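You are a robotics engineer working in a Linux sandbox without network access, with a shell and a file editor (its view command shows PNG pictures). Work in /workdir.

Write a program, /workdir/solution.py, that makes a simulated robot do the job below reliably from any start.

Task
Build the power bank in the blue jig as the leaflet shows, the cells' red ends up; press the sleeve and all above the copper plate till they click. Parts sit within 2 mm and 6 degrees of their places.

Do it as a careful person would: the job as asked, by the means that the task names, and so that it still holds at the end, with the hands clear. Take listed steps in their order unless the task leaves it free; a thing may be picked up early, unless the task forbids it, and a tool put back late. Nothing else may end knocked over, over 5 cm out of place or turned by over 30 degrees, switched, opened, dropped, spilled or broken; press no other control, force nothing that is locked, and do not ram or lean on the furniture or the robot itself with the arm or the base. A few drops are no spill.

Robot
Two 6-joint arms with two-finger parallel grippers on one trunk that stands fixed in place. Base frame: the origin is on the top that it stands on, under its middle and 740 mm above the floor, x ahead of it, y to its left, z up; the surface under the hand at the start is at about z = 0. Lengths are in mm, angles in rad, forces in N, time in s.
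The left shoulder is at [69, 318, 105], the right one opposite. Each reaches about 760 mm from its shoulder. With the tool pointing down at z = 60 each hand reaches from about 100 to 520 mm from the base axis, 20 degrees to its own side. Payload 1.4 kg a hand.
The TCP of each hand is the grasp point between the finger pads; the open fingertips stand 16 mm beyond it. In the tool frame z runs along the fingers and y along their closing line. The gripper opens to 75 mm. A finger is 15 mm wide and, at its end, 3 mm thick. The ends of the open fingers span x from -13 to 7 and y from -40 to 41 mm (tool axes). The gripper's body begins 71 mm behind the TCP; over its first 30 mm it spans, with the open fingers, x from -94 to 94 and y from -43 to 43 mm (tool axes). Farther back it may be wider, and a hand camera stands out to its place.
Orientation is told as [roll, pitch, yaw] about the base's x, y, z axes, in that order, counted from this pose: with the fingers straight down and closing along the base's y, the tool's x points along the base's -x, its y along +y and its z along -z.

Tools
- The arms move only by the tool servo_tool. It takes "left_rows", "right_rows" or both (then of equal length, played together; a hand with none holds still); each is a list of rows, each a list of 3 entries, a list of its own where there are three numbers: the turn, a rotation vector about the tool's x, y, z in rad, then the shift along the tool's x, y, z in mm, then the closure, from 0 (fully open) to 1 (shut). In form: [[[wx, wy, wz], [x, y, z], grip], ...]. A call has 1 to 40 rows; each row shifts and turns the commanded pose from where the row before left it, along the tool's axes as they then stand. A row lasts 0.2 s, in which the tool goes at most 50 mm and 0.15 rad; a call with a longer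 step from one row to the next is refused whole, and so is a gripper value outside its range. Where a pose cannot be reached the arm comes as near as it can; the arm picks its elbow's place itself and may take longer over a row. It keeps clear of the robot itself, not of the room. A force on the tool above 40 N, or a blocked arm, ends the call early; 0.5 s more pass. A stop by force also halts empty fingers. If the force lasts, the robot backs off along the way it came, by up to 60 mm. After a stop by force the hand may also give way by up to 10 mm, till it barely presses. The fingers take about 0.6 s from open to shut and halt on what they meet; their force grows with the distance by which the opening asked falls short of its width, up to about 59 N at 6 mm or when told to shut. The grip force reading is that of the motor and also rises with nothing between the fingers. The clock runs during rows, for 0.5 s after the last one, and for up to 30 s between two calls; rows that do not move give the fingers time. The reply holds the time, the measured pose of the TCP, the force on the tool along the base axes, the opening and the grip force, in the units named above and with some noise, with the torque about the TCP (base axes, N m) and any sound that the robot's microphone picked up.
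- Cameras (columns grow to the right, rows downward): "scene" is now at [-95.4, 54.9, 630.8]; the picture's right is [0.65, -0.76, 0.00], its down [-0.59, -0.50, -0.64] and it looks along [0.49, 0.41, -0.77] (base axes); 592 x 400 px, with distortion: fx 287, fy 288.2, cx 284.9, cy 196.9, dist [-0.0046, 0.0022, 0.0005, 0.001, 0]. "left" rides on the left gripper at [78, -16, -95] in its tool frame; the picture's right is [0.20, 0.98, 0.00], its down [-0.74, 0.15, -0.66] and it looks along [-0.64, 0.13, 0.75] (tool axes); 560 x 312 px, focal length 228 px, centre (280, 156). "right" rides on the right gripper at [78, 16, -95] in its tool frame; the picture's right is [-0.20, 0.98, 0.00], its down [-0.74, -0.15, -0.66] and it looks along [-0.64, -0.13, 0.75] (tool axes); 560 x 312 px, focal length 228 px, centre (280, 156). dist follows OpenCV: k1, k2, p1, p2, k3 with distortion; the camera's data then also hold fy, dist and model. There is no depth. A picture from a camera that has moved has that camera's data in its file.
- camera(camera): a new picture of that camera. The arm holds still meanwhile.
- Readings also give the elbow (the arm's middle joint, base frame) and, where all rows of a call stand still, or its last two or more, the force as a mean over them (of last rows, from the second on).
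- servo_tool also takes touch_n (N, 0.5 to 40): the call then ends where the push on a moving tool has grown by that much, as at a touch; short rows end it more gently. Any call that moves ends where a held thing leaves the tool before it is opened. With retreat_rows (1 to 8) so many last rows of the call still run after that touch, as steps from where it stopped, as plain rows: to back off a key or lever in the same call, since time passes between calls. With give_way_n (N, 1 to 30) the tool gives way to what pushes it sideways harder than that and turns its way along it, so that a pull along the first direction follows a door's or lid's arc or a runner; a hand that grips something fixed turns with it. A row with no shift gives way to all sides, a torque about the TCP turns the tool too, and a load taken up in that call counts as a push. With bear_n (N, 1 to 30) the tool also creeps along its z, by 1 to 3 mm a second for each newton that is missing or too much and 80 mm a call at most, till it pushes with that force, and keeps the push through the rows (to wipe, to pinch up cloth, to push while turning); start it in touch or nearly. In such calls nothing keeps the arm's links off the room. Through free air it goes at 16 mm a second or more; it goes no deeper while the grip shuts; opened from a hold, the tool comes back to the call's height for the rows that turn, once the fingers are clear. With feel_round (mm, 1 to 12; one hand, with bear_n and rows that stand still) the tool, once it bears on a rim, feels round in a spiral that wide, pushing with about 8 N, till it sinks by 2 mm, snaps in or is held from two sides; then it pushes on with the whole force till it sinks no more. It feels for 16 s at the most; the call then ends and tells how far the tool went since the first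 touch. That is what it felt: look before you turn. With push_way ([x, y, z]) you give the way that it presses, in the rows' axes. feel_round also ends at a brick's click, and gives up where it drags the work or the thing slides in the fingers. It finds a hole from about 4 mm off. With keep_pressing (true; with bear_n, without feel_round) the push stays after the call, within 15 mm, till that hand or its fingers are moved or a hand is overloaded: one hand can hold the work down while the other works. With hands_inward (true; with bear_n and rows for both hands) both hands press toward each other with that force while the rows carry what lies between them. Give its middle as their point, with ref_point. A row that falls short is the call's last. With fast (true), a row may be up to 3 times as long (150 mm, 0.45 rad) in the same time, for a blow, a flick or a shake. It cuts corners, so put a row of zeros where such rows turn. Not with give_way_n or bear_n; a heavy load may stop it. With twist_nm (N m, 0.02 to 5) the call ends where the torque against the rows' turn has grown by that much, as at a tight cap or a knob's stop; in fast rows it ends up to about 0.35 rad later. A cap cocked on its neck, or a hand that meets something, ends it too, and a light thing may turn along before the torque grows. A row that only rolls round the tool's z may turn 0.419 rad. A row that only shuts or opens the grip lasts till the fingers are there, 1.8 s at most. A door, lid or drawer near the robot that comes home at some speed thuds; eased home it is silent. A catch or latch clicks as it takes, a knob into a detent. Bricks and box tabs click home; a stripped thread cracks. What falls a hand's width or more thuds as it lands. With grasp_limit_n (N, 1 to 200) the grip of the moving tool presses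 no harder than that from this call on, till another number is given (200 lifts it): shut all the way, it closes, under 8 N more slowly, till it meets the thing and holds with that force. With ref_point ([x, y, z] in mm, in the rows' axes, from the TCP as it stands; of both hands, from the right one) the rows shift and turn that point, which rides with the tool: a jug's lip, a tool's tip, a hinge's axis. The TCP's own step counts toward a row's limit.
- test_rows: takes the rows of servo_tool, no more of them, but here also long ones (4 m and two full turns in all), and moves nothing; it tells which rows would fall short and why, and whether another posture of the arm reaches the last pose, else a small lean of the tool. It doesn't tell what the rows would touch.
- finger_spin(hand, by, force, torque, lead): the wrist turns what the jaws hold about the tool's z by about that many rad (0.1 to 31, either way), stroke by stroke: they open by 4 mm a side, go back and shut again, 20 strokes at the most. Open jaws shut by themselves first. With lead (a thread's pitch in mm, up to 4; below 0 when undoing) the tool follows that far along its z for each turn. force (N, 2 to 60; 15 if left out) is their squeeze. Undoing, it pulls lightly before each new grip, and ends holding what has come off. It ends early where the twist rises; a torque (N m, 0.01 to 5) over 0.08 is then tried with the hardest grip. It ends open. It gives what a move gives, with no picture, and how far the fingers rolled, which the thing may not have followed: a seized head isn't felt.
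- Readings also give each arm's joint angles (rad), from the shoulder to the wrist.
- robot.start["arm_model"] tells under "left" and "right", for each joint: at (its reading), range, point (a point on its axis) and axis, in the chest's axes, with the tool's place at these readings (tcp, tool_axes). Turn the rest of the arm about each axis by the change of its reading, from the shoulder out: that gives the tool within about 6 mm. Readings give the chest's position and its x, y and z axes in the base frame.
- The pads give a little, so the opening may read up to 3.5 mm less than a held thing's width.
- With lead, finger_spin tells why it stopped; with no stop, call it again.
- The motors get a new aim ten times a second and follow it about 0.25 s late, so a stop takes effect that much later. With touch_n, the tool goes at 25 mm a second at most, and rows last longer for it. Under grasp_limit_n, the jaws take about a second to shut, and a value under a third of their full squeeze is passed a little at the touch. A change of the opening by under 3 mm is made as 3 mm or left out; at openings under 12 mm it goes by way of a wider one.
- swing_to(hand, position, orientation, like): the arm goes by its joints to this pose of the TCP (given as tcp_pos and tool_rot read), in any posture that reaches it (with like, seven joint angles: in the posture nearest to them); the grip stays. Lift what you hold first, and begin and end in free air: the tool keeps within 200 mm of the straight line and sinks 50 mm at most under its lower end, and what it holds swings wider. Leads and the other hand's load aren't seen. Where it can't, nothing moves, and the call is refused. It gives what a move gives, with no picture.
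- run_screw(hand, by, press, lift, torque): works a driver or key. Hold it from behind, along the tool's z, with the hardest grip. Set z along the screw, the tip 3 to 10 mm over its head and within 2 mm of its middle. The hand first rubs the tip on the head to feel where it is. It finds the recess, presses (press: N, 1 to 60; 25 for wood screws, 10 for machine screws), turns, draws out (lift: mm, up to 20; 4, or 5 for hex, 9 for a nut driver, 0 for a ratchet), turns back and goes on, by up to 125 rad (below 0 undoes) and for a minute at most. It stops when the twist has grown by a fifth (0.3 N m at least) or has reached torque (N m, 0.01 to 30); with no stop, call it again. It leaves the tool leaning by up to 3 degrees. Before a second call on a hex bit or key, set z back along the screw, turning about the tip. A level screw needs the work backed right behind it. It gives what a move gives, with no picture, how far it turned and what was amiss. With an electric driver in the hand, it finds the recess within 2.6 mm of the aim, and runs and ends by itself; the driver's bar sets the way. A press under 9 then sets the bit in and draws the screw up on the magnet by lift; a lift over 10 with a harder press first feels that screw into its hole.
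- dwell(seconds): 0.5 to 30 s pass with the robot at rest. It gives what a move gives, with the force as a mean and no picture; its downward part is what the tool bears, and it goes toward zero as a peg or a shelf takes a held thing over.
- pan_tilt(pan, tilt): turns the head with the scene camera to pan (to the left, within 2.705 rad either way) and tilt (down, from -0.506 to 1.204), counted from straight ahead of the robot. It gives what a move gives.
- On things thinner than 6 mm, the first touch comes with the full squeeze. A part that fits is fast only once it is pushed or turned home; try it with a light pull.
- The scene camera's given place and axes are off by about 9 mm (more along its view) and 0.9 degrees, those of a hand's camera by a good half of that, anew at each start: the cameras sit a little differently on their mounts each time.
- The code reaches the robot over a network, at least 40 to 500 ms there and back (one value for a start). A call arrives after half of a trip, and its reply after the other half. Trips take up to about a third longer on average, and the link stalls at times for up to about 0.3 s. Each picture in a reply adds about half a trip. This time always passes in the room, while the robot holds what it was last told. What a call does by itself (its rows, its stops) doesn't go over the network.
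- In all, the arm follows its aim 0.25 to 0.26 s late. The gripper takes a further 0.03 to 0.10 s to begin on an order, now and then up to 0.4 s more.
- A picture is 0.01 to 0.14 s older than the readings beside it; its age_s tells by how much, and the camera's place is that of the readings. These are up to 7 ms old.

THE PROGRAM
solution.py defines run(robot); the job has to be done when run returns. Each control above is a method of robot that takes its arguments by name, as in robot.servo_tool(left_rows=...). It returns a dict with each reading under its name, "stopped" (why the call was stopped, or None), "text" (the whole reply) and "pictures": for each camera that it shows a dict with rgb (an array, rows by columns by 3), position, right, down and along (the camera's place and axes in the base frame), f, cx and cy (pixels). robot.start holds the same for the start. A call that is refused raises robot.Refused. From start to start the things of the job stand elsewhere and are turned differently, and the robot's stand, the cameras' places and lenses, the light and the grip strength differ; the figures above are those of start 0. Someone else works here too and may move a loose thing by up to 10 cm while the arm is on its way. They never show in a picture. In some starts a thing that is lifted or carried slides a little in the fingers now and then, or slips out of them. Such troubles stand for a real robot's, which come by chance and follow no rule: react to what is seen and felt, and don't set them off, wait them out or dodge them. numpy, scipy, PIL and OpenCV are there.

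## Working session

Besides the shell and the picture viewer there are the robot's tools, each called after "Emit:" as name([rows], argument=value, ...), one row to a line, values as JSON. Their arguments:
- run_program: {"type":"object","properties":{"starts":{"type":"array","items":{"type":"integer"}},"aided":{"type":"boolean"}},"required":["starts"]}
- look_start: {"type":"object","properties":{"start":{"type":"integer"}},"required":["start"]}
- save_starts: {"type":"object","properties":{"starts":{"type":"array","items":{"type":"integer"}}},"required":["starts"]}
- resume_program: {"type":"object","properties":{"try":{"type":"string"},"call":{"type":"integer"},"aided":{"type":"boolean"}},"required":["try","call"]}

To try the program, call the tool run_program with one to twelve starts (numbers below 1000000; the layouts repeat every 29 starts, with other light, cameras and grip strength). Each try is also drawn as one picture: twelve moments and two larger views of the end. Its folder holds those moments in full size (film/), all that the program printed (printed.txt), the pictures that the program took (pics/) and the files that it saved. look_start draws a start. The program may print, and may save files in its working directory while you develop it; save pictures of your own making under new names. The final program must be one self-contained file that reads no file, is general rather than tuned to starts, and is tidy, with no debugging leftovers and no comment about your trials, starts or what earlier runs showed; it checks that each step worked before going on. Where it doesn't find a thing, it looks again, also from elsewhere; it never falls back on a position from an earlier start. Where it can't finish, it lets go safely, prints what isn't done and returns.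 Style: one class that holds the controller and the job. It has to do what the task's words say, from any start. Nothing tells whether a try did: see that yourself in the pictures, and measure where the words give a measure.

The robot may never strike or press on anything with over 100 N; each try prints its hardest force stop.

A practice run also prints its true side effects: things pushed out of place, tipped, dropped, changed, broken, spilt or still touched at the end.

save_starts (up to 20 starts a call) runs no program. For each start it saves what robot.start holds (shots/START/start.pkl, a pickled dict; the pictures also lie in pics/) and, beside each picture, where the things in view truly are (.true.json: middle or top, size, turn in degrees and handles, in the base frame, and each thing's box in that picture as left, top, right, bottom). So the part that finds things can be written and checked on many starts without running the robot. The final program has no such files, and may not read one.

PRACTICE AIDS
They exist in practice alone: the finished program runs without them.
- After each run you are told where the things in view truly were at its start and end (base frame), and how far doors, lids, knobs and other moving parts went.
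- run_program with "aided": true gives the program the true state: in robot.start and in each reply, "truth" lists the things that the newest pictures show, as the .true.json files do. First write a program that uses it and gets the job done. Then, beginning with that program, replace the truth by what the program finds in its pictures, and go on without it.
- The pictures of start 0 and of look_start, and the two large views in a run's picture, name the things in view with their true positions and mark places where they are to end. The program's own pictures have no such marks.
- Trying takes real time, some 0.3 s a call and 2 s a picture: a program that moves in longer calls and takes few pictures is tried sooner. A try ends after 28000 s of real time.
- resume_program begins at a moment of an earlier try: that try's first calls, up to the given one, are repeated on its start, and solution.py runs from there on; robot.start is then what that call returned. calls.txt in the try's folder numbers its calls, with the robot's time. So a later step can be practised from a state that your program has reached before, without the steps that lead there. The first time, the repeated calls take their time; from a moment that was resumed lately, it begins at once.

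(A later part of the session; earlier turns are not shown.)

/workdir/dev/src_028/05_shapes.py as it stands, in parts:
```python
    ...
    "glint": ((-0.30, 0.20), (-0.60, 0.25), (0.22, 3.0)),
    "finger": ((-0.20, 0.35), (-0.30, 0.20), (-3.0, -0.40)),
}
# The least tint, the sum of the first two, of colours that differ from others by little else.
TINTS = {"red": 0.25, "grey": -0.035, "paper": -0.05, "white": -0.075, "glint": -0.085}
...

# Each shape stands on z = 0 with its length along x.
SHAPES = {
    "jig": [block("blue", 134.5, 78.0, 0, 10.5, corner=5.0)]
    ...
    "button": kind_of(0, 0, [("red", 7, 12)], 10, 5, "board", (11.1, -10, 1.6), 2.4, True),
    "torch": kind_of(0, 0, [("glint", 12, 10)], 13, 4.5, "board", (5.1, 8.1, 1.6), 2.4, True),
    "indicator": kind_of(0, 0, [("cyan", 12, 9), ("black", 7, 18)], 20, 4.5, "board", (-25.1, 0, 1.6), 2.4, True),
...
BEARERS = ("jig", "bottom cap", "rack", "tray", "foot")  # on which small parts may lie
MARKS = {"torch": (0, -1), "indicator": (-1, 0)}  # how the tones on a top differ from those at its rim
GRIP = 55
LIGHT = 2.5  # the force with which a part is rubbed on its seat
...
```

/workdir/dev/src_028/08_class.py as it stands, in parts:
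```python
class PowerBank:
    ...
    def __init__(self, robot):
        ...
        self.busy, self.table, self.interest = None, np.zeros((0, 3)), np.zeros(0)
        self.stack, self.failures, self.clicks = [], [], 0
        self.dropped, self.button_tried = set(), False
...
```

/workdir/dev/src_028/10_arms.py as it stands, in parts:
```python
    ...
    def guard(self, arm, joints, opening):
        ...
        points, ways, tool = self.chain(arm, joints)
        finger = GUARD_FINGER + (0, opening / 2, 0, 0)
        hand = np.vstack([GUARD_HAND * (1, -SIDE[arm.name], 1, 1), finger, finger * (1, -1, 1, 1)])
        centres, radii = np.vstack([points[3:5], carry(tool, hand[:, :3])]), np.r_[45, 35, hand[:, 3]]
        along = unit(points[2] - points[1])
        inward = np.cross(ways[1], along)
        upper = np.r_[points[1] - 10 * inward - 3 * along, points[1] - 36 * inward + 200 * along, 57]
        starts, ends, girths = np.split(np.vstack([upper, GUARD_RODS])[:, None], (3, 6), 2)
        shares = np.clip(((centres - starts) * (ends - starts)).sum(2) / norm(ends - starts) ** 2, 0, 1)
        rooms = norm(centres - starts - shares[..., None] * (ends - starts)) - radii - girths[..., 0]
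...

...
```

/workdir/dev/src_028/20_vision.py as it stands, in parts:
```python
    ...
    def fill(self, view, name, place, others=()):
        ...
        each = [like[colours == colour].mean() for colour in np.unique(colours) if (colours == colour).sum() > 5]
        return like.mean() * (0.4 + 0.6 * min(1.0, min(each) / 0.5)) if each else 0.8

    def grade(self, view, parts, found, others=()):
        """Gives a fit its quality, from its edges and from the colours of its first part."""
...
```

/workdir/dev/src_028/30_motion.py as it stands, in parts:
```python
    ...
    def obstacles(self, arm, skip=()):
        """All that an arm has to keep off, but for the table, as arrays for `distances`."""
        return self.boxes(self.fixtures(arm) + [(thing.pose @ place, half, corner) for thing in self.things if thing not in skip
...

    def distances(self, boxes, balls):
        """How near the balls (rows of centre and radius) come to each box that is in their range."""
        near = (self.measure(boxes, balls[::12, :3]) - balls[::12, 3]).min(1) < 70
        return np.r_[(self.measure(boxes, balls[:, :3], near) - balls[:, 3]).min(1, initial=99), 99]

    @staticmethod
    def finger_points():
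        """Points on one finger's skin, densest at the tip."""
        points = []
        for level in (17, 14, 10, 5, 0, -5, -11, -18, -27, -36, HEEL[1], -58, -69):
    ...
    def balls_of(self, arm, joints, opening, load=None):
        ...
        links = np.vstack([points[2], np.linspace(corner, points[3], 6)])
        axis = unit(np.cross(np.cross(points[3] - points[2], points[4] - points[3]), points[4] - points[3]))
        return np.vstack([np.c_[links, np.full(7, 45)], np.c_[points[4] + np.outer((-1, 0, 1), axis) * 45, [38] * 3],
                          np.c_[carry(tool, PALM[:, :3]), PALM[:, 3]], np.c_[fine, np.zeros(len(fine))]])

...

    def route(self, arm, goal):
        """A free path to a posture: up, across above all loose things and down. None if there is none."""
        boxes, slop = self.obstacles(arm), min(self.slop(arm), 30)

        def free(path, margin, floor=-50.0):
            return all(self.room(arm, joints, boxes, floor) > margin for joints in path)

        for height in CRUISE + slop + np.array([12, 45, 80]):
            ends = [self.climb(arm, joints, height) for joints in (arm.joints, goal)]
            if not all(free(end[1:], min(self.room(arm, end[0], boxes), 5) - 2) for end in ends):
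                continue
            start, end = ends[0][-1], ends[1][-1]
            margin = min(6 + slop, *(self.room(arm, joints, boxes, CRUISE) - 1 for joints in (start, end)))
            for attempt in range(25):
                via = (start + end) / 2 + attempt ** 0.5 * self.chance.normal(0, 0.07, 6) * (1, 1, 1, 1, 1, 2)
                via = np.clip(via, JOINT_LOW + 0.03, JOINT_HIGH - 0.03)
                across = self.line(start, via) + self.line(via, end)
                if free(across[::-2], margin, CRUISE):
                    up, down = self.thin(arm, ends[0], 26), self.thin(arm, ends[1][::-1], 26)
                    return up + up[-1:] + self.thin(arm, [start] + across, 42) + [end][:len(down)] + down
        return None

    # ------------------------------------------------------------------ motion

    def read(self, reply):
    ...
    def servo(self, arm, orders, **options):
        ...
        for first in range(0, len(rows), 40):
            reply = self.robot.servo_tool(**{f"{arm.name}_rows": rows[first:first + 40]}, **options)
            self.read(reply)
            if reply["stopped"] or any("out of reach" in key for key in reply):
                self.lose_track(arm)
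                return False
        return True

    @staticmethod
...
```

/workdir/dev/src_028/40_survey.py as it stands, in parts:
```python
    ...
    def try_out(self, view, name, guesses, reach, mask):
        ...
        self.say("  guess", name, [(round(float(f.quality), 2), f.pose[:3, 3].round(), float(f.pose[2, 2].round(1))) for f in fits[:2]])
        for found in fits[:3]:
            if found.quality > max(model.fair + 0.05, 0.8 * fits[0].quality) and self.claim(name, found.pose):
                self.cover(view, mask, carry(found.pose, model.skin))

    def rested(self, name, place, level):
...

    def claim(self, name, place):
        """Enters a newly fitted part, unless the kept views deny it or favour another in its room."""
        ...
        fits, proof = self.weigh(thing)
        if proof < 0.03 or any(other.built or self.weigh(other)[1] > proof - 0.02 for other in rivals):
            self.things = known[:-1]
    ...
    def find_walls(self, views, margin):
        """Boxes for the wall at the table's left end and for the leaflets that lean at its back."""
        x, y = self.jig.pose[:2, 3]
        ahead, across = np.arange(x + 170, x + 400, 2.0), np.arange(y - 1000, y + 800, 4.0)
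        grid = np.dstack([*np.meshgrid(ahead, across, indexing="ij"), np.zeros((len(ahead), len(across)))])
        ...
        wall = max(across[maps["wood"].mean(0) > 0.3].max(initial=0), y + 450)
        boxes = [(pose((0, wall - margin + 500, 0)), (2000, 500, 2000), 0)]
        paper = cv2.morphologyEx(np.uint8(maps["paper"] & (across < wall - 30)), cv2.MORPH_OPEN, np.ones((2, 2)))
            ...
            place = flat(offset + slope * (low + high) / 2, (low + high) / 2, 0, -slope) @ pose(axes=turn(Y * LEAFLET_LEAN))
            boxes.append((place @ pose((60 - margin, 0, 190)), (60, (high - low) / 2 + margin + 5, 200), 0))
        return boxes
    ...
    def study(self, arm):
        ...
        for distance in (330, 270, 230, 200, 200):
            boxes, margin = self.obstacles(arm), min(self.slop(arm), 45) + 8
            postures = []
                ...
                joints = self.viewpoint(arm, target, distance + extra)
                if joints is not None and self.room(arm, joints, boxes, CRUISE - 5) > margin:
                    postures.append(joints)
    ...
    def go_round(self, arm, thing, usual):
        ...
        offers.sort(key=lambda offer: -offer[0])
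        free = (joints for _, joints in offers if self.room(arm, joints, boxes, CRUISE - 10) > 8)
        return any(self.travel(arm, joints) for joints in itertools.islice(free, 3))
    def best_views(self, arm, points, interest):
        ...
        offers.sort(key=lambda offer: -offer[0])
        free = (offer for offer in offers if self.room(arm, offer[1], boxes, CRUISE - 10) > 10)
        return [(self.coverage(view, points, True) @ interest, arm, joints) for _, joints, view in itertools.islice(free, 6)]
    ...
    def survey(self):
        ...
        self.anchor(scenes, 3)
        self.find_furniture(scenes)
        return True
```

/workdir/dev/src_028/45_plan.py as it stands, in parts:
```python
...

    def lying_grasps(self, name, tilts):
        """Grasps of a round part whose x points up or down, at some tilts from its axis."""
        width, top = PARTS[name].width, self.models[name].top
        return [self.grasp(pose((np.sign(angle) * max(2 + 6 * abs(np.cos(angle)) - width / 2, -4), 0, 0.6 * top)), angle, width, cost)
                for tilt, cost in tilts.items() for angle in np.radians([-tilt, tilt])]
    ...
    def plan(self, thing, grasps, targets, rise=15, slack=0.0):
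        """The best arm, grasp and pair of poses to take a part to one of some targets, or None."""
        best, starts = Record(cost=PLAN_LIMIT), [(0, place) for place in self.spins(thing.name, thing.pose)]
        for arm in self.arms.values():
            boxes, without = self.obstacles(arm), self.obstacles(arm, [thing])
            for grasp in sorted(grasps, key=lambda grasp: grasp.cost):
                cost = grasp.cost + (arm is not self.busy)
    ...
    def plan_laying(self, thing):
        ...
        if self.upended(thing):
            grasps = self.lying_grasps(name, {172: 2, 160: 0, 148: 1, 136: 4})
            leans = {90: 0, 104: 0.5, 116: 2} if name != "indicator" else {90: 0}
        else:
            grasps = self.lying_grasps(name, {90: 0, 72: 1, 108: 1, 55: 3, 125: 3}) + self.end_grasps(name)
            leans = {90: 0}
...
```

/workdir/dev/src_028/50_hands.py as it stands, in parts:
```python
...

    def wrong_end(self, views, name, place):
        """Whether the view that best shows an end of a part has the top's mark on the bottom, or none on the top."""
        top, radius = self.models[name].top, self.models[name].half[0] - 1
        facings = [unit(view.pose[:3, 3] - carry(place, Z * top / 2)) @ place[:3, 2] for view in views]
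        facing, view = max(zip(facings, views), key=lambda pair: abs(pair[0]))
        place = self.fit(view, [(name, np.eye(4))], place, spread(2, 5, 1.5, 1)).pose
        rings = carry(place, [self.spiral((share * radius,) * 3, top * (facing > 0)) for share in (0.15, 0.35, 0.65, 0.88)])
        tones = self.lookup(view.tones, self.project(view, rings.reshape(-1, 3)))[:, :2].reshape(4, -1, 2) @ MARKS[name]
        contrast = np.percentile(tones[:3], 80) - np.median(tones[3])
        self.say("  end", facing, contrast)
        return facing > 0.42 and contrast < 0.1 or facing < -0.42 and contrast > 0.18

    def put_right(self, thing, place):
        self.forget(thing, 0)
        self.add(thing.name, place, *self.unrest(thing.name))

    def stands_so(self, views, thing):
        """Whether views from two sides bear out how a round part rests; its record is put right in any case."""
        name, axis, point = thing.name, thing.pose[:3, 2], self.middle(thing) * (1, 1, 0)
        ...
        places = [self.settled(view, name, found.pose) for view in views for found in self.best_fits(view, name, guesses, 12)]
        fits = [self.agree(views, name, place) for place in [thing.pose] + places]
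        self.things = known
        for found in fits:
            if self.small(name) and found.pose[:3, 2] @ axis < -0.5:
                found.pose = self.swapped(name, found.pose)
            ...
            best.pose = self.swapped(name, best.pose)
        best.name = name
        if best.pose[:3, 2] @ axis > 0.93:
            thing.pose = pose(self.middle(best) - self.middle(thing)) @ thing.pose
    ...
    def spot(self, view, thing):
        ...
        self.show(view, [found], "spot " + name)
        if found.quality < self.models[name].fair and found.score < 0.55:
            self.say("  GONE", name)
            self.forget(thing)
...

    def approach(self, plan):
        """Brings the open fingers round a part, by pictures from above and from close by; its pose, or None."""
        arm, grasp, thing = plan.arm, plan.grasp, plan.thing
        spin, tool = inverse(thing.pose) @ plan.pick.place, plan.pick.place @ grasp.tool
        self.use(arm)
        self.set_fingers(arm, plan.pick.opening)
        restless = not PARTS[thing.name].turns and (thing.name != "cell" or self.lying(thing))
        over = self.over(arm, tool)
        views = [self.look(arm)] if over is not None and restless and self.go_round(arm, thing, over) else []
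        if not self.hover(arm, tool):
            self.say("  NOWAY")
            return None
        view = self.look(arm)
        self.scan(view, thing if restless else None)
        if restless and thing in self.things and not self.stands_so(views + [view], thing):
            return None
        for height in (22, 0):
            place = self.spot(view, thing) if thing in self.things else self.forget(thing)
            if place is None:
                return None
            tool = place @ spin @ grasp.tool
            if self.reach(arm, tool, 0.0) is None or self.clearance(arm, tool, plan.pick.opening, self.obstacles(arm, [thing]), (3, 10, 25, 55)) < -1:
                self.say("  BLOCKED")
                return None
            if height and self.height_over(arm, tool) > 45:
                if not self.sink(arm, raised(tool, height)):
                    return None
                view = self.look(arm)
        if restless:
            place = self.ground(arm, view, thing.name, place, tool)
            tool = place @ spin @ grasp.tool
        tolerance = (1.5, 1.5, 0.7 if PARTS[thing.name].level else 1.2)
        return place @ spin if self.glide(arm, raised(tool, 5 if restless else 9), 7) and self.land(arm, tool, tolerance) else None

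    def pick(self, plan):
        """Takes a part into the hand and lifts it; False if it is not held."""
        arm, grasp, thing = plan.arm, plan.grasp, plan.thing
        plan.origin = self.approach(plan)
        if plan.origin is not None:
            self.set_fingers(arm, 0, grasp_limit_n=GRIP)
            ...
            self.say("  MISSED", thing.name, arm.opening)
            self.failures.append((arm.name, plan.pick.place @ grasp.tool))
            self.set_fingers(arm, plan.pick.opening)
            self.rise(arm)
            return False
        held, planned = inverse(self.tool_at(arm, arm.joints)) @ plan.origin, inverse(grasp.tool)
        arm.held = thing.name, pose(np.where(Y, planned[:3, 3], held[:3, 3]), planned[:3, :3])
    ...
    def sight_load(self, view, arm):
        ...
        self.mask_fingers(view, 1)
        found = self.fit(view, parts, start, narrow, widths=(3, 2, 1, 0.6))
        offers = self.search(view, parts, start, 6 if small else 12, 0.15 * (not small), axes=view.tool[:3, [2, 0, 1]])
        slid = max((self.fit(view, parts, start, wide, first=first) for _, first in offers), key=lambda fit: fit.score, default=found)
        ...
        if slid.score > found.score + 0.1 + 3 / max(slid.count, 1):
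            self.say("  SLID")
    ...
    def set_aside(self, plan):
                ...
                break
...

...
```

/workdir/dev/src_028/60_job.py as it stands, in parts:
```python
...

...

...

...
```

```bash
cd /workdir && python - <<'EOF'
exec(open('tools/ed.py').read())
sub('05_shapes.py','''
# Each shape stands''','''GUARD_PARKED = np.array([72, 300, 98, -39, 300, 269, 62.0])  # the left upper arm while it is parked

# Each shape stands''')
sub('10_arms.py','''        centres, radii = np.vstack([points[3:5], carry(tool, hand[:, :3])]), np.r_[45, 35, hand[:, 3]]
''','''        motor = points[4] - 45 * side * ways[4]
        centres, radii = np.vstack([points[3:5], motor, carry(tool, hand[:, :3])]), np.r_[45, 35, 52, hand[:, 3]]
''')
sub('10_arms.py','''        finger = GUARD_FINGER + (0, opening / 2, 0, 0)
        hand = np.vstack([GUARD_HAND * (1, -SIDE[arm.name], 1, 1), finger''','''        side, finger = SIDE[arm.name], GUARD_FINGER + (0, opening / 2, 0, 0)
        hand = np.vstack([GUARD_HAND * (1, -side, 1, 1), finger''')
sub('10_arms.py','''        starts, ends, girths = np.split(np.vstack([upper, GUARD_RODS])[:, None], (3, 6), 2)
''','''        rods = np.vstack([upper, GUARD_RODS, GUARD_PARKED * (1, side, 1, 1, side, 1, 1)])
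        starts, ends, girths = np.split(rods[:, None], (3, 6), 2)
''')
fn('30_motion.py','distances','''
    def distances(self, boxes, balls):
        """How near the balls (rows of centre and radius) come to each box; 99 for those out of range."""
        coarse = balls[(balls[:, 3] > 0) | (np.arange(len(balls)) % 12 == 0)]
        near = (self.measure(boxes, coarse[:, :3]) - coarse[:, 3]).min(1) < 70
        distances = np.full(len(near), 99.0)
        distances[near] = (self.measure(boxes, balls[:, :3], near) - balls[:, 3]).min(1)
        return distances
''')
sub('30_motion.py','''        axis = unit(np.cross(np.cross(points[3] - points[2], points[4] - points[3]), points[4] - points[3]))
        return np.vstack([np.c_[links, np.full(7, 45)], np.c_[points[4] + np.outer((-1, 0, 1), axis) * 45, [38] * 3],
''','''        wrist = points[4] + np.outer((-45, 0, 45), SIDE[arm.name] * ways[4])
        return np.vstack([np.c_[links, np.full(7, 45)], np.c_[wrist, (50, 38, 38)],
''')
fn('30_motion.py','room','''
    def rooms(self, arm, joints, boxes, floor=0.0):
        """The clearances of an arm, with its fingers and load as they are, at other readings."""
        balls = self.balls_of(arm, joints, arm.opening, arm.held)
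        allowed = 3 * (self.guard(arm, joints, arm.opening) - 3)
        return np.r_[self.distances(boxes, balls), (balls[:, 2] - balls[:, 3]).min() - floor, allowed]

    def room(self, arm, joints, boxes, floor=0.0):
        return self.rooms(arm, joints, boxes, floor).min()
''')
fn('30_motion.py','route','''
    def route(self, arm, goal):
        """A free path to a posture: up, across above all loose things and down. None if there is none."""
        boxes, slop = self.obstacles(arm), min(self.slop(arm), 30)
        lowest = max(CRUISE, self.stack_top() + 4) if arm.held else CRUISE

        def free(path, margins, floor=-50.0):
            return all((self.rooms(arm, joints, boxes, floor) > margins).all() for joints in path)

        for wish, height in itertools.product((22, 8), lowest + slop + np.array([12, 45, 80])):
            ends = [self.climb(arm, joints, height) for joints in (arm.joints, goal)]
            if not all(free(end[1:], min(self.room(arm, end[0], boxes), 5) - 2) for end in ends):
                continue
            start, end, floor = ends[0][-1], ends[1][-1], CRUISE + 7 - wish
            margins = np.minimum(*(self.rooms(arm, joints, boxes, floor) - 1 for joints in (start, end)))
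            for attempt in range(25):
                via = (start + end) / 2 + attempt ** 0.5 * self.chance.normal(0, 0.07, 6) * (1, 1, 1, 1, 1, 2)
                via = np.clip(via, JOINT_LOW + 0.03, JOINT_HIGH - 0.03)
                across = self.line(start, via) + self.line(via, end)
                if free(across[::-2], np.minimum(margins - np.clip(margins - 6, 0, 99) / 4, wish + slop), floor):
                    up, down = self.thin(arm, ends[0], 26), self.thin(arm, ends[1][::-1], 26)
                    return up + up[-1:] + self.thin(arm, [start] + across, 42) + [end][:len(down)] + down
        return None
''')
sub('40_survey.py',"boxes, margin = self.obstacles(arm), min(self.slop(arm), 45) + 8","boxes, margin = self.obstacles(arm), min(self.slop(arm), 45) + 22")
sub('40_survey.py',"self.room(arm, joints, boxes, CRUISE - 5) > margin","self.room(arm, joints, boxes, CRUISE - 19) > margin")
sub('40_survey.py',"if self.room(arm, joints, boxes, CRUISE - 10) > 8)","if self.room(arm, joints, boxes, CRUISE - 27) > 25)")
sub('40_survey.py',"if self.room(arm, offer[1], boxes, CRUISE - 10) > 10)","if self.room(arm, offer[1], boxes, CRUISE - 28) > 28)")
sub('40_survey.py',"pose((0, wall - margin + 500, 0))","pose((0, wall - margin + 490, 0))")
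sub('40_survey.py',"(high - low) / 2 + margin + 5, 200)","(high - low) / 2 + margin + 15, 200)")
sub('50_hands.py',"above = max(self.stack_top() + 8 - seat[2, 3], part.entry + 15)","above = max(self.stack_top() + 18 - seat[2, 3], part.entry + 15)")
EOF
cat > tools/guardchk.py <<'EOF'
"""guardchk.py RUN...: the guard's value at executed postures (should be >0) and at refusals (should be <=0)"""
exec(open('/workdir/dev/vis.py').read())
G=[];R=[]
for run in sys.argv[1:]:
    v=V();L=getlog(run)
    for i,(n,kw,r) in enumerate(L):
        if 'left_tcp_pos' not in r or n not in('servo_tool',): continue
        h='left' if 'left_rows' in kw else 'right';arm=v.arms[h];v.read(r);g=v.guard(arm,arm.joints,arm.opening)
        (R if any('out of reach' in k for k in r) else G).append((round(g,1),run[-2:],i,h[0],arm.joints.round(2)))
G.sort(key=lambda x:x[0]);print(len(G),[sum(x[0]<t for x in G) for t in(-5,0,3.5,10)]);[print(x) for x in G[:8]];print('refused',[x[0] for x in R])
EOF
python tools/guardchk.py $(ls runs | grep '^028' | sed 's/$//') 2>&1 | tail -12
```

```text
4135 [np.int64(7), np.int64(10), np.int64(28), np.int64(41)]
(np.float64(-21.1), '77', 468, 'r', array([1.51, 0.39, 1.52, 0.43, 1.47, 1.44]))
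(np.float64(-18.9), '77', 471, 'r', array([1.58, 0.5 , 1.26, 0.65, 1.48, 1.03]))
(np.float64(-15.0), '77', 459, 'r', array([ 1.77,  0.51,  1.29,  0.65,  1.84, -0.92]))
(np.float64(-12.6), '90', 282, 'r', array([1.71, 0.8 , 0.75, 1.44, 1.68, 1.  ]))
(np.float64(-10.8), '75', 104, 'r', array([1.66, 0.36, 1.6 , 0.42, 1.6 , 1.65]))
(np.float64(-9.4), '77', 467, 'r', array([ 1.78,  0.45,  1.45,  0.47,  1.87, -0.97]))
(np.float64(-9.3), '90', 279, 'r', array([1.71, 0.77, 0.82, 1.39, 1.68, 1.  ]))
(np.float64(-3.5), '90', 362, 'r', array([1.61, 0.51, 1.16, 0.93, 1.54, 1.33]))
refused [np.float64(-0.4), np.float64(0.5), np.float64(-4.2), np.float64(-4.6), np.float64(-6.1), np.float64(-2.8), np.float64(-12.6), np.float64(0.5)]
```

```bash
cd /workdir && python - <<'EOF'
exec(open('/workdir/dev/vis.py').read())
import collections
R=sum([pickle.load(open(f,'rb')) for f in glob.glob('dev/d0?.pkl')],[])
print(sorted({r['run'] for r in R}))
T=[r for r in R if r['name']=='torch' and r['true'] and r['d']<260]
Ly=[r for r in T if r['tilt']>45];St=[r for r in T if r['tilt']<45 and r['q']<0.4]
F=sorted([r for r in R if r['name']=='torch' and not r['true']],key=lambda r:-r['q'])
ims=[]
for S in (Ly[::len(Ly)//20+1][:20],St[::len(St)//20+1][:20],F[:60:3]):
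    for r in S+[None]*(20-len(S)):
        im=cv2.resize(r['im'],None,fx=3,fy=3,interpolation=cv2.INTER_CUBIC).copy() if r else np.zeros((120,120,3),np.uint8)
        if r: cv2.putText(im,'%s/%d q%.2f z%.0f'%(r['run'][-2:],r['k'],r['q'],r['z']),(1,10),0,.38,(0,255,255))
        ims.append(im)
tile(ims,10)
EOF
```

```text
['024_start33', '024_start35', '024_start40', '024_start42', '024_start46', '024_start47', '024_start48', '024_start55', '024_start61', '028_start31', '028_start47', '028_start62', '028_start64', '028_start69', '028_start75', '028_start77', '028_start84', '028_start90']
```

View /workdir/view/a.png

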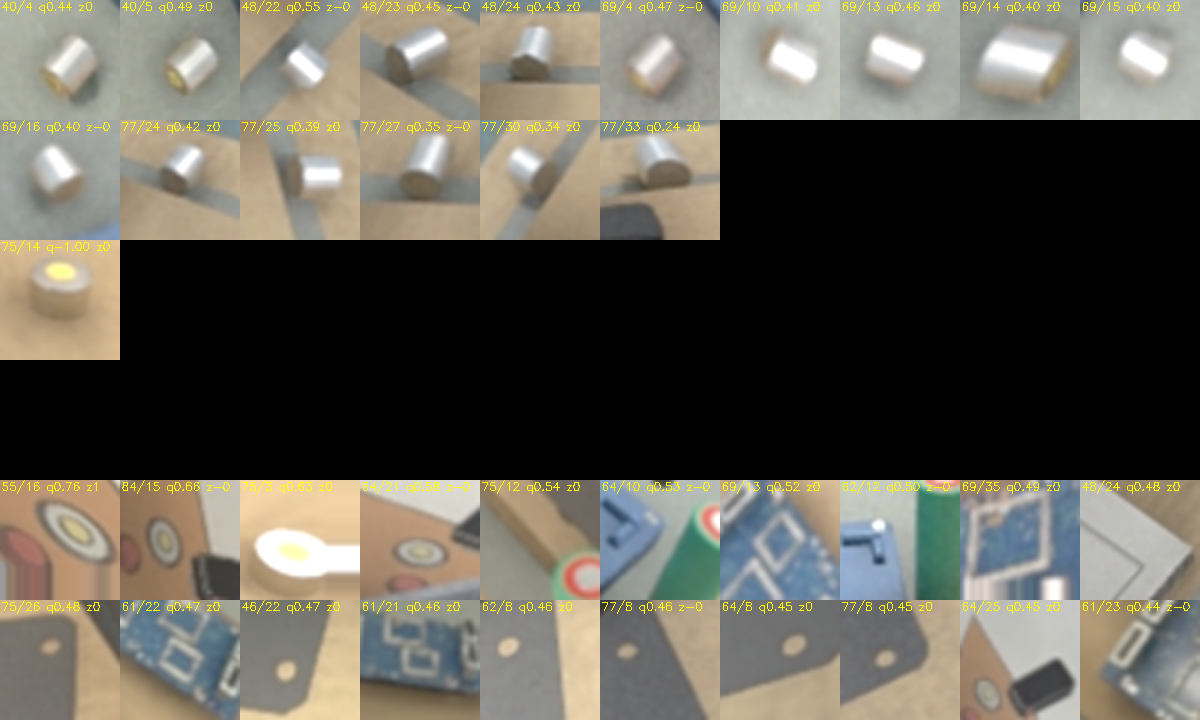

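```bash
cd /workdir && cat > /tmp/sh.py <<'EOF'
exec(open('/workdir/dev/vis.py').read())
import re
R=sum([pickle.load(open(f,'rb')) for f in glob.glob('dev/d0?.pkl')],[])
R=[r for r in R if r['name']=='torch' and r['pose'] is not None and abs(r['z'])<0.5 and r['q']>0.2]
for run in sorted({r['run'] for r in R}):
    n=int(re.search(r'MARK (\d+) surveyed',open(rundir(run)+'/log.txt').read()).group(1));v=V(run,n);v.casts={}
    L=getlog(run);npic=sum(x[0]=='camera' for x in L[:n])
    W={w.k:w for w in loadviews(v,run,only=set(range(1,min(npic,36))))}
    for r in R:
        if r['run']!=run: continue
        view=W[r['k']];place=r['pose'];eye=carry(inverse(place),view.pose[:3,3])
        ang=np.arctan2(eye[1],eye[0])+np.linspace(-1.2,1.2,9)
        lines=np.array([[(6.5*np.cos(a),6.5*np.sin(a),z) for z in(-3,2,4.5,7.5,10,15)] for a in ang])
        r['tones']=v.lookup(view.tones,v.project(view,carry(place,lines)));r['facing']=unit(eye-Z*6)[2]
pickle.dump(R,open('/tmp/sh.pkl','wb'))
EOF
python /tmp/sh.py && cat > /tmp/sh2.py <<'EOF'
exec(open('/workdir/dev/vis.py').read())
R=pickle.load(open('/tmp/sh.pkl','rb'));v=V()
def val(r,a,b,c):
    t=r['tones'];light=t[...,2]
    streak=(light[:,1:-1].min(1)-light[:,[0,-1]].max(1))*v.likeness(t[:,1:-1],'steel').min(1)
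    uneven=np.ptp(light[:,1:-1],axis=1).mean()
    x=np.clip(a+b*streak.max()-c*uneven,0.2,1);w=np.clip((abs(r['facing'])-0.75)/0.15,0,1)
    return x*(1-w)+0.8*w,streak.max(),uneven
for a,b,c in((.55,1.2,1),(.5,1.3,.6),(.5,1.5,0),(.45,1.6,.5)):
    for r in R: r['n']=r['q']/max(r['fill'],.1)**1.5*val(r,a,b,c)[0]**1.5*(r['fill']/0.8 if r['fill']<0.8 else 1)**1.5
    T=np.array([r['n'] for r in R if r['true'] and r['tilt']>45]);F=np.array([r['n'] for r in R if not r['true']])
    print(a,b,c,len(T),np.percentile(T,[5,10,25,50,90]),'false',len(F),[(F>t).sum() for t in(.35,.4,.5)])
print(np.percentile([r['q'] for r in R if r['true'] and r['tilt']>45],[5,10,25,50,90]),[(np.array([r['q'] for r in R if not r['true']])>t).sum() for t in(.35,.4,.5)],v.models['torch'].fair)
for r in R:
    if r['true'] and r['tilt']>45: print(r['run'][-2:],r['k'],'%.0f q%.2f fill%.2f fac%.2f'%(r['d'],r['q'],r['fill'],r['facing']),np.round(val(r,.5,1.3,.6),2))
EOF
python /tmp/sh2.py
```

```text
0.55 1.2 1 26 [0.05 0.06 0.39 0.52 0.72] false 362 [np.int64(36), np.int64(25), np.int64(4)]
0.5 1.3 0.6 26 [0.05 0.09 0.4  0.52 0.72] false 362 [np.int64(42), np.int64(33), np.int64(9)]
0.5 1.5 0 26 [0.18 0.29 0.4  0.52 0.72] false 362 [np.int64(59), np.int64(47), np.int64(21)]
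0.45 1.6 0.5 26 [0.05 0.1  0.4  0.52 0.72] false 362 [np.int64(48), np.int64(37), np.int64(13)]
[0.33 0.34 0.39 0.42 0.51] [np.int64(159), np.int64(98), np.int64(19)] 0.2979070927796758
40 4 245 q0.44 fill0.80 fac-0.11 [1.   0.54 0.15]
40 5 260 q0.49 fill0.80 fac-0.05 [1.   0.6  0.09]
40 7 287 q0.43 fill0.80 fac-0.03 [1.   0.81 0.1 ]
40 9 274 q0.54 fill0.80 fac-0.04 [1.   0.75 0.11]
40 10 312 q0.46 fill1.00 fac0.67 [1.   0.52 0.15]
40 12 296 q0.53 fill0.80 fac-0.04 [1.   0.75 0.17]
48 20 310 q0.36 fill0.80 fac-0.75 [0.99 0.48 0.14]
48 21 310 q0.33 fill0.80 fac-0.75 [1.   0.68 0.13]
48 22 241 q0.55 fill0.80 fac-0.03 [1.   0.86 0.12]
48 23 241 q0.45 fill0.80 fac-0.45 [1.   0.71 0.13]
48 24 231 q0.43 fill0.80 fac-0.62 [0.98 0.42 0.11]
69 4 250 q0.47 fill0.80 fac-0.45 [0.3  0.12 0.59]
69 5 277 q0.49 fill0.80 fac-0.04 [ 0.2  -0.01  0.87]
69 6 302 q0.42 fill0.80 fac-0.04 [1.   0.75 0.08]
69 7 276 q0.42 fill0.80 fac-0.04 [1.   0.83 0.12]
69 10 255 q0.41 fill0.80 fac-0.05 [ 0.2  -0.05  0.66]
69 13 253 q0.46 fill0.80 fac-0.03 [1.  0.8 0.1]
69 14 194 q0.40 fill1.00 fac0.37 [1.   0.79 0.07]
69 15 214 q0.40 fill0.80 fac-0.04 [1.   0.78 0.08]
69 16 224 q0.40 fill1.00 fac0.50 [1.   0.6  0.11]
69 27 319 q0.34 fill0.80 fac-0.71 [0.93 0.4  0.17]
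77 24 258 q0.42 fill0.80 fac-0.51 [1.   0.72 0.12]
77 25 231 q0.39 fill1.00 fac0.52 [1.   0.69 0.08]
77 27 238 q0.35 fill0.80 fac-0.58 [1.   0.54 0.14]
77 30 247 q0.34 fill0.80 fac0.08 [ 0.21 -0.    0.48]
77 33 241 q0.24 fill0.80 fac-0.74 [1.   0.65 0.09]
```

```bash
cd /workdir && python - <<'EOF'
exec(open('tools/ed.py').read())
# --- torch
sub('05_shapes.py','''    "finger": ((-0.20, 0.35), (-0.30, 0.20), (-3.0, -0.40)),
''','''    "finger": ((-0.20, 0.35), (-0.30, 0.20), (-3.0, -0.40)),
    "lens": ((-0.10, 0.13), (-1.30, -0.36), (-1.0, 1.5)),
''')
sub('05_shapes.py','[("glint", 12, 10)]','[("glint", 12, 10), ("lens", 12, 6)]')
sub('20_vision.py','''        return like.mean() * (0.4 + 0.6 * min(1.0, min(each) / 0.5)) if each else 0.8
''','''        fill = like.mean() * (0.4 + 0.6 * min(1.0, min(each) / 0.5)) if each else None
        if name == "torch" and abs(place[2, 2]) < 0.5:
            return self.sheen(view, name, place) * (1 if fill is None else fill)
        return 0.8 if fill is None else fill

    def sheen(self, view, name, place):
        """How clearly a lying steel cylinder shows a bright streak from end to end and no farther, from 0 to 1."""
        model, eye = self.models[name], carry(inverse(place), view.pose[:3, 3])
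        angles = np.arctan2(eye[1], eye[0]) + np.linspace(-1.2, 1.2, 9)
        levels = model.top * np.array([-0.25, 0.17, 0.38, 0.62, 0.83, 1.25])
        lines = [[turn(Z * angle) @ (model.half[0] - 1, 0, level) for level in levels] for angle in angles]
        tones = self.lookup(view.tones, self.project(view, carry(place, lines)))
        along, beyond = tones[:, 1:-1], tones[:, [0, -1]]
        streaks = (along[..., 2].min(1) - beyond[..., 2].max(1)) * self.likeness(along, "steel").min(1)
        sheen = np.clip(0.55 + 1.2 * streaks.max() - np.ptp(along[..., 2], axis=1).mean(), 0.2, 1)
        return np.interp(abs(unit(eye - Z * model.top / 2)[2]), (0.75, 0.9), (sheen, 0.8))
''')
# --- cell ends
sub('05_shapes.py','''MARKS = {"torch": (0, -1), "indicator": (-1, 0)}  # how the tones on a top differ from those at its rim
''','''# How a top's mark differs in its two tones from the rest of the top, and where both lie as shares of the radius.
MARKS = {"torch": ((0, -1), (0.15, 0.35, 0.65), 0.88), "indicator": ((-1, 0), (0.15, 0.35, 0.65), 0.88),
         "cell": ((0.7, 0), (0.5, 0.6, 0.7), 0.15)}
SMALL = ("button", "torch", "indicator")
''')
sub('20_vision.py','''    def grade(self''','''    def wrong_end(self, views, name, place):
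        """Whether the view that best shows an end of a part has the top's mark on the bottom, or none on the top."""
        top, radius = self.models[name].top, self.models[name].half[0] - 1
        offers = []
        for view, (way, level) in itertools.product(views, ((1, top), (-1, 0))):
            end = carry(place, Z * level)
            shown = self.shows(view, end) and self.lookup(view.free, self.project(view, end))
            offers.append((shown * way * unit(view.pose[:3, 3] - end) @ place[:3, 2], level, view))
        facing, level, view = max(offers, key=lambda offer: offer[0])
        place = self.fit(view, [(name, np.eye(4))], place, spread(2, 5, 1.5, 1)).pose
        tint, marked, plain = MARKS[name]
        rings = carry(place, [self.spiral((share * radius,) * 3, level) for share in (*marked, plain)])
        tones = self.lookup(view.tones, self.project(view, rings))[..., :2] @ tint
        contrast = np.percentile(tones[:-1], 80) - np.median(tones[-1])
        self.say("  end", name, facing, level, contrast)
        return facing > 2.7 / radius and (contrast < 0.1 if level else contrast > 0.18)

    def grade(self''')
fn('50_hands.py','wrong_end','')
sub('50_hands.py','''            if self.small(name) and found.pose[:3, 2] @ axis < -0.5:''','''            if found.pose[:3, 2] @ axis < -0.5:''')
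sub('40_survey.py','''        for found in fits[:3]:
            if found.quality > max(''','''        for found in fits[:3]:
            if name in MARKS and self.upended(found) and self.wrong_end([view], name, found.pose):
                found.pose = self.swapped(name, found.pose)
            if found.quality > max(''')
sub('45_plan.py','''            grasps = self.lying_grasps(name, {172: 2, 160: 0, 148: 1, 136: 4})
            leans = {90: 0, 104: 0.5, 116: 2} if name != "indicator" else {90: 0}
''','''            grasps = self.lying_grasps(name, {172: 2, 160: 0, 148: 1, 136: 4})
            grasps += self.lying_grasps(name, {180 - tilt: cost for tilt, cost in RAISING.items()}, 0.4) * (name == "cell")
            leans = {90: 0, 104: 0.5, 116: 2} if name in ("button", "torch") else {90: 0}
''')
sub('45_plan.py','def lying_grasps(self, name, tilts):','def lying_grasps(self, name, tilts, share=0.6):')
sub('45_plan.py','0, 0.6 * top)), angle, width, cost)','0, share * top)), angle, width, cost)')
# --- ground
fn('50_hands.py','ground','''
    def ground(self, arm, views, thing, place, tool):
        """The pose of a part too small for a picture to tell its distance, by feeling for what it rests on."""
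        name, drop = thing.name, self.room_under(arm, tool)
        if drop > 14 or self.reach(arm, raised(tool, -drop - 3), 0.0) is None or not self.glide(arm, raised(tool, 9), 7):
            return place
        error = self.touch(arm, raised(tool, -drop), 0) + 0.3
        self.relax(arm)
        self.say("  ground", drop, error, self.level_of(name, place))
        if not -4.2 < error < 5.5:
            return place
        found, half = self.agree(views, thing, place), Z * self.models[name].top / 2
        floors = error + np.r_[0, self.support(carry(place, [half]))] - self.level_of(name, found.pose)
        rise, slope = floors[np.abs(floors).argmin()], np.r_[np.cross(found.pose[:3, :3] @ half, Z), Z]
        moved = nudge(found.pose, found.doubt @ slope * rise / (slope @ found.doubt @ slope + 0.8 ** 2))
        grounded = raised(self.rested(name, moved, 0), self.level_of(name, found.pose) + rise)
        self.say("  grounded", rise, gap(place, grounded) * [57, 57, 57, 1, 1, 1])
        return grounded
''')
fn('50_hands.py','agree','''
    def agree(self, views, thing, place):
        """The pose near a given one that best explains several views of a part, with its mean quality."""
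        parts, doubt, qualities = [(thing.name, np.eye(4))], spread(2, 15, 3, 2), []
        for view in views + views[:-1]:
            others = self.before(view, parts, place, self.around(thing), 10)
            found = self.grade(view, parts, self.fit(view, parts, place, doubt, others), others)
            place, doubt = found.pose, found.doubt + spread(0.2, 1, 0.7, 0.5)
            qualities.append(found.quality)
        return Record(name=thing.name, pose=place, doubt=found.doubt, quality=np.mean(qualities[-len(views):]))
''')
sub('50_hands.py','fits = [self.agree(views, name, place) for place in [thing.pose] + places]','fits = [self.agree(views, thing, place) for place in [thing.pose] + places]')
sub('50_hands.py','''        best.name = name
''','')
sub('50_hands.py','''        if found.quality < self.models[name].fair and found.score < 0.55:
''','''        if found.quality < self.models[name].fair and found.score < (0.28 if self.small(name) else 0.55):
''')
fn('50_hands.py','approach','''
    def approach(self, plan):
        """Brings the open fingers round a part, by pictures from above and from close by; its pose, or None."""
        arm, grasp, thing = plan.arm, plan.grasp, plan.thing
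        spin, tool = inverse(thing.pose) @ plan.pick.place, plan.pick.place @ grasp.tool
        self.use(arm)
        self.set_fingers(arm, plan.pick.opening)
        restless = not PARTS[thing.name].turns and (thing.name != "cell" or self.lying(thing))
        over = self.over(arm, tool)
        aside = [self.look(arm)] if over is not None and restless and self.go_round(arm, thing, over) else []
        if not self.hover(arm, tool):
            self.say("  NOWAY")
            return None
        views = [self.look(arm)]
        self.scan(views[0], thing if restless else None)
        if restless and thing in self.things and not self.stands_so(aside + views, thing):
            return None
        for height in (22, 0):
            place = self.spot(views[0], thing) if thing in self.things else self.forget(thing)
            if place is None:
                return None
            tool = place @ spin @ grasp.tool
            if self.reach(arm, tool, 0.0) is None or self.clearance(arm, tool, plan.pick.opening, self.obstacles(arm, [thing]), (3, 10, 25, 55)) < -1:
                self.say("  BLOCKED")
                return None
            if height and self.height_over(arm, tool) > 45:
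                if not self.sink(arm, raised(tool, height)):
                    return None
                views.insert(0, self.look(arm))
        if restless:
            place = self.ground(arm, views, thing, place, tool)
            tool = place @ spin @ grasp.tool
        elif thing.name == "cell" and all(self.wrong_end([view], "cell", place) for view in views):
            self.say("  UPENDED")
            self.put_right(thing, self.swapped("cell", place))
            return None
        tolerance = (1.5, 1.5, 0.7 if PARTS[thing.name].level else 1.2)
        return place @ spin if self.glide(arm, raised(tool, 5 if restless else 9), 7) and self.land(arm, tool, tolerance) else None
''')
sub('50_hands.py','''            self.failures.append((arm.name, plan.pick.place @ grasp.tool))
            self.set_fingers(arm, plan.pick.opening)
''','''            self.failures.append((arm.name, plan.pick.place @ grasp.tool))
            if plan.origin is not None:
                self.suspect(thing)
            self.set_fingers(arm, plan.pick.opening)
''')
sub('50_hands.py','''    def approach(self''','''    def suspect(self, thing):
        """Drops a part that could not be taken; where that has happened twice, its like is no longer believed in."""
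        self.suspects.append(thing)
        self.dropped.add(thing.name)
        self.forget(thing)

    def approach(self''')
sub('08_class.py','self.stack, self.failures, self.clicks = [], [], 0','self.stack, self.failures, self.suspects, self.clicks = [], [], [], 0')
sub('40_survey.py','''        if proof < 0.03 or any(''','''        if proof < 0.03 or self.unlikely(thing) or any(''')
sub('40_survey.py','''    def claim(self''','''    def unlikely(self, thing):
        """Whether a part is where its like has proved false, or belongs on the tray and is far from it."""
        def near(others, distance):
            return [norm(self.middle(other) - self.middle(thing)) < distance for other in others]

        kept = PARTS[thing.name].level and thing.name not in self.dropped
        return (sum(near([other for other in self.suspects if other.name == thing.name], 12)) > 1
                or kept and not all(near([other for other in self.things if other.name == "tray"], 240)))

    def claim(self''')
sub('40_survey.py','''        self.find_furniture(scenes)
        return True''','''        self.find_furniture(scenes)
        for thing in filter(self.unlikely, self.loose()):
            self.forget(thing, 0)
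            self.explore([thing.name], 10)
        return True''')
# --- load
sub('50_hands.py','''        found = self.fit(view, parts, start, narrow, widths=(3, 2, 1, 0.6))
        offers = self.search(view, parts, start, 6 if small else 12, 0.15 * (not small), axes=view.tool[:3, [2, 0, 1]])
''','''        offers = self.search(view, parts, start, 6 if small else 12, 0.15 * (not small), axes=view.tool[:3, [2, 0, 1]])
        fits = [self.fit(view, parts, start, narrow, widths=(3, 2, 1, 0.6))]
        fits += [self.fit(view, parts, start, narrow, first=first) for _, first in offers if not small]
        found = max(fits, key=lambda fit: fit.score - norm(gap(start, fit.pose)[3:]) ** 2 / max(fit.count, 1))
''')
# --- planning
fn('30_motion.py','obstacles','''
    def obstacles(self, arm, skip=(), berth=0.0):
        """All that an arm has to keep off, but for the table, with a berth round the loose parts."""
        boxes = self.fixtures(arm)
        for thing in self.things:
            more = 0.0 if thing.built else berth
            boxes += [(thing.pose @ place, half + more, corner + more)
                      for place, half, corner in self.models[thing.name].boxes if thing not in skip]
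        return self.boxes(boxes)
''')
sub('45_plan.py','''        best, starts = Record(cost=PLAN_LIMIT), [(0, place) for place in self.spins(thing.name, thing.pose)]
        for arm in self.arms.values():
            boxes, without = self.obstacles(arm), self.obstacles(arm, [thing])
''','''        thing.pose = raised(thing.pose, max(-1 - self.level_of(thing.name, thing.pose), 0))
        best, starts = Record(cost=PLAN_LIMIT), [(0, place) for place in self.spins(thing.name, thing.pose)]
        if thing.name in SMALL and thing.pose[2, 2] > 0.97:
            starts += [(10, place @ pose(Z * 6, turn(X * roll)) @ pose(Z * -6)) for _, place in starts for roll in (-0.21, 0.21)]
        for arm in self.arms.values():
            boxes, without = self.obstacles(arm), self.obstacles(arm, [thing], 7.0 * bool(slack))
''')
# --- job
fn('60_job.py','at_hand','''
    def at_hand(self, name):
        """The loose parts of a kind, the nearest to the jig first; they are searched for if none is known."""
        if not any(thing.proof >= SURE for thing in self.loose(name)):
            self.explore([name])
        if not self.loose(name) and self.suspects:
            while self.suspects:
                self.forget(self.suspects.pop())
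            self.explore([name])
        things = [thing for thing in self.loose(name) if thing.proof >= SURE] or self.loose(name)
        return sorted(things, key=lambda thing: norm(self.middle(thing) - self.jig.pose[:3, 3]))
''')
sub('60_job.py','''        self.say("SHIFT"''','''        self.dropped |= {thing.name} & {"cell"}
        self.say("SHIFT"''')
fn('60_job.py','mount','''
    def crowd(self):
        """The tall loose parts that stand close enough to the jig to be in the hand's way there."""
        jig = self.boxes([(self.jig.pose, (*self.models["jig"].half, 100), 0)])
        return [thing for thing in self.loose() if self.middle(thing)[2] > 15 and not PARTS[thing.name].level
                and self.measure(jig, carry(thing.pose, self.models[thing.name].skin)).min() < 28]

    def make_way(self, things):
        """Moves one of some parts that cannot go straight to their seat, or what is in the way of that."""
        upright = not all(self.lying(thing) or self.upended(thing) for thing in things)
        if not any(self.shift(thing) for thing in self.crowd() * upright + things + self.neighbours(things[0])):
            for thing in things:
                self.suspect(thing)

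    def mount(self, name, hole):
        """Fetches one part and seats it, first moving what is in the way; whether it is done."""
        refusals, lowest = 0, name in ("bottom cap", "spring plate")
        for _ in range(20):
            if lowest:
                self.explore(SMALL, 10)
            things = self.at_hand(name)
            if not things or refusals > 5:
                break
            if lowest and any(self.shift(rider) for rider in self.riders(things[0]) + self.riders(self.jig)):
                continue
            plan = next(filter(None, (self.plan_seating(thing, self.seat_of(name, hole)) for thing in things)), None)
            if not plan:
                self.make_way(things)
                continue
            self.say("PLAN", name, plan.arm.name, plan.cost, plan.thing.pose[:3, 3], plan.grasp.tool[:3, 2], plan.pick.opening)
            offset = inverse(self.jig.pose) @ plan.put.place
            if self.pick(plan) and self.seat(plan, self.jig.pose @ offset):
                return True
            self.set_aside(plan)
            refusals += plan.refused
            if plan.refused and name == "button":
                self.turn_button()
        return False
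''')
fn('60_job.py','build','''
    def build(self):
        """Does the job, step by step, and says what is left if a step cannot be done."""
        steps = [(name, hole) for name in PARTS for hole in (HOLES if name == "cell" else [(0, 0, 0)])]
        try:
            if self.stack or self.survey():
                self.mark("surveyed")
                while len(self.stack) <= len(steps) and self.mount(*steps[len(self.stack) - 1]):
                    self.mark("built " + self.stack[-1].name)
        finally:
            for arm in self.arms.values():
                self.release(arm)
                self.park(arm)
            undone = [name for name, _ in steps[max(len(self.stack) - 1, 0):]]
            print("Not done: " + ", ".join(undone) if undone else "The power bank is built.")
''')
sub('40_survey.py','''        x, y = self.jig.pose[:2, 3]
        self.walls = self.find_walls(scenes, 25)''','''        x, y = self.jig.pose[:2, 3]
        self.stack, self.walls = [self.jig], self.find_walls(scenes, 25)''')
sub('40_survey.py','''            self.explore([thing.name], 10)
''','''            self.explore([thing.name], 10)
        self.say([(t.name, self.middle(t).round().tolist(), round(float(t.proof), 2)) for t in self.things])
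''')
sub('50_hands.py','''        if self.holds(arm):
            self.say("  ABANDON")
            tool, boxes = self.tool_at(arm, arm.joints), self.obstacles(arm)
            while (lower := self.reach(arm, raised(tool, -2), 0.0)) is not None and self.room(arm, lower, boxes) > 0:
                tool = raised(tool, -2)
            self.glide(arm, tool, 6)
            self.forget(Record(pose=self.let_go(arm, plan.pick.opening)[1]))
            self.rise(arm)
''','''        self.release(arm)

    def release(self, arm):
        """Lowers a part that is still in the hand as far as it can go, right there, and lets go of it."""
        if self.holds(arm):
            self.say("  ABANDON")
            tool, boxes = self.tool_at(arm, arm.joints), self.obstacles(arm)
            while (lower := self.reach(arm, raised(tool, -2), 0.0)) is not None and self.room(arm, lower, boxes) > 0:
                tool = raised(tool, -2)
            self.glide(arm, tool, 6)
            self.dropped.add(arm.held[0])
            self.forget(Record(pose=self.let_go(arm, arm.opening + 12)[1]))
            self.rise(arm)
''')
sub('30_motion.py','''            reply = self.robot.servo_tool(**{f"{arm.name}_rows": rows[first:first + 40]}, **options)
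            self.read(reply)
''','''            try:
                reply = self.robot.servo_tool(**{f"{arm.name}_rows": rows[first:first + 40]}, **options)
            except self.robot.Refused:
                self.lose_track(arm)
                return False
            self.read(reply)
''')
EOF
cat tools/build.py; cat dev/mixin.py 2>/dev/null | head -80; cat src/90_run.py
```

```text
"""build.py [final] [resume=RUN:CALL] [extra.py]"""
import sys,glob
s=''.join(open(f).read() for f in sorted(glob.glob('/workdir/src/[0-9]*.py')))
a=sys.argv[1:]
if 'final' in a:
    import re
    s=re.sub(r'(?m)^ *self\.(say|mark|show)\(.*\n','',s)
else:
    s+=open('/workdir/dev/mixin.py').read()
    for o in a:
        if o.startswith('resume='):
            r,c=o[7:].split(':');s+=f"\nSTATE={glob.glob('/workdir/runs/'+r+'*')[0]+'/state_'+c+'.pkl'!r};CALL0={c}\n"
        if o.startswith('upto='): s+=f'\nUPTO={o[5:]}\n'
        if o.endswith('.py'): s+='\n'+open(o).read()
open('/workdir/solution.py','w').write(s);compile(s,'s','exec');print(len(s.splitlines()),'lines')


# ---- dev only
import pickle, time, os, traceback
np.set_printoptions(precision=2, suppress=True, linewidth=200)
def _pack(r):
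    if not r.get('pictures'): return r
    return dict(r, pictures={k: dict(p, rgb=None, png=cv2.imencode('.png', np.asarray(p['rgb']))[1]) for k, p in r['pictures'].items()})
class Tap:
    def __init__(s, robot): s.r = robot; s.start = robot.start; s.Refused = robot.Refused; s.log = [('start', {}, robot.start)]; s.n = globals().get('CALL0', 0); s.pic = 0; s.out = open('log.txt', 'w'); print('CALL0=%d' % s.n, file=s.out)
    def __getattr__(s, name):
        def f(**kw):
            if time.time() - T0 > globals().get('WALL', 4400): raise RuntimeError('wall time')
            r = getattr(s.r, name)(**kw); s.n += 1; s.log.append((name, kw, _pack(r)))
            if name == 'camera': s.pic += 1; print('   #%d PIC %d %s' % (s.n, s.pic, kw['camera']), file=s.out, flush=True)
            if name == 'servo_tool':
                h = 'left' if 'left_rows' in kw else 'right'; o = {k: v for k, v in kw.items() if 'rows' not in k}
                odd = {k: v for k, v in r.items() if not k.startswith(('left_', 'right_', 'chest', 'head', 'text', 'clock', 'pictures', 'stopped', 'truth')) and 'allow a turn' not in k and 'stops so far' not in k}
                if r['stopped'] or odd or o: print('   #%d %s n=%d %s pos %s F %s op %s %s %s' % (s.n, h[0], len(kw[h + '_rows']), o, r[h + '_tcp_pos'], r[h + '_force'], r[h + '_opening'], r['stopped'] or '', odd or ''), file=s.out, flush=True)
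            return r
        return f
def _say(self, *a): print(*[round(float(x), 2) if isinstance(x, (float, np.floating)) else x for x in a], file=self.robot.out, flush=True)
PowerBank.say = _say
def _mark(self, tag):
    d = {k: v for k, v in self.__dict__.items() if k not in ('robot', 'models', 'say')}
    for a in self.arms.values():
        if a.last: a.last.maps = {}
    d['views'] = []
PowerBank.mark = _mark
def _show(self, view, fits, title):
    im = (255 * np.clip(view.image / 235, 0, 1) ** .75).astype(np.uint8)[..., ::-1]; sc = 2
    im = cv2.resize(im, None, fx=sc, fy=sc, interpolation=cv2.INTER_CUBIC)
    for f, col in zip(fits, ((0, 255, 0), (255, 255, 0), (0, 255, 255))):
        for p, w in zip(f.seen.pixels, f.pull) if f.count else ():
            cv2.circle(im, tuple(np.rint(((p + .5) * sc - .5) * 16).astype(int)), 10, col if w > .25 else (255, 0, 255), -1, cv2.LINE_AA, 4)
    im = im[::-1, ::-1].copy(); cv2.putText(im, '%d %s' % (self.robot.n, title), (263, 20), 0, .6, (0, 255, 255))
    os.makedirs('show', exist_ok=True); cv2.imwrite('show/%03d.png' % self.robot.n, im)
PowerBank.show = _show
def _blind(self):
    self.robot.pan_tilt(pan=2.6, tilt=-0.4); self.robot.camera(camera='scene')
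PowerBank.blind = _blind
def run(robot):
    global T0
    T0 = time.time(); tap = Tap(robot)
    if globals().get('STATE'): tap.start = pickle.load(open('/workdir/shots/11/start.pkl', 'rb'))
    job = PowerBank(tap)
    try:
        if globals().get('STATE'):
            job.__dict__.update(pickle.load(open(STATE, 'rb')))
            job.skin = job.finger_points()
            for t in job.stack[1:]: t.pose[2, 3] = job.seat_of(t.name)[2, 3]
        job.build()
    except Exception:
        print(traceback.format_exc()[-1200:]); traceback.print_exc(file=tap.out)
    pickle.dump(tap.log, open('log.pkl', 'wb')); job.mark('end')

def run(robot):
    PowerBank(robot).build()
```

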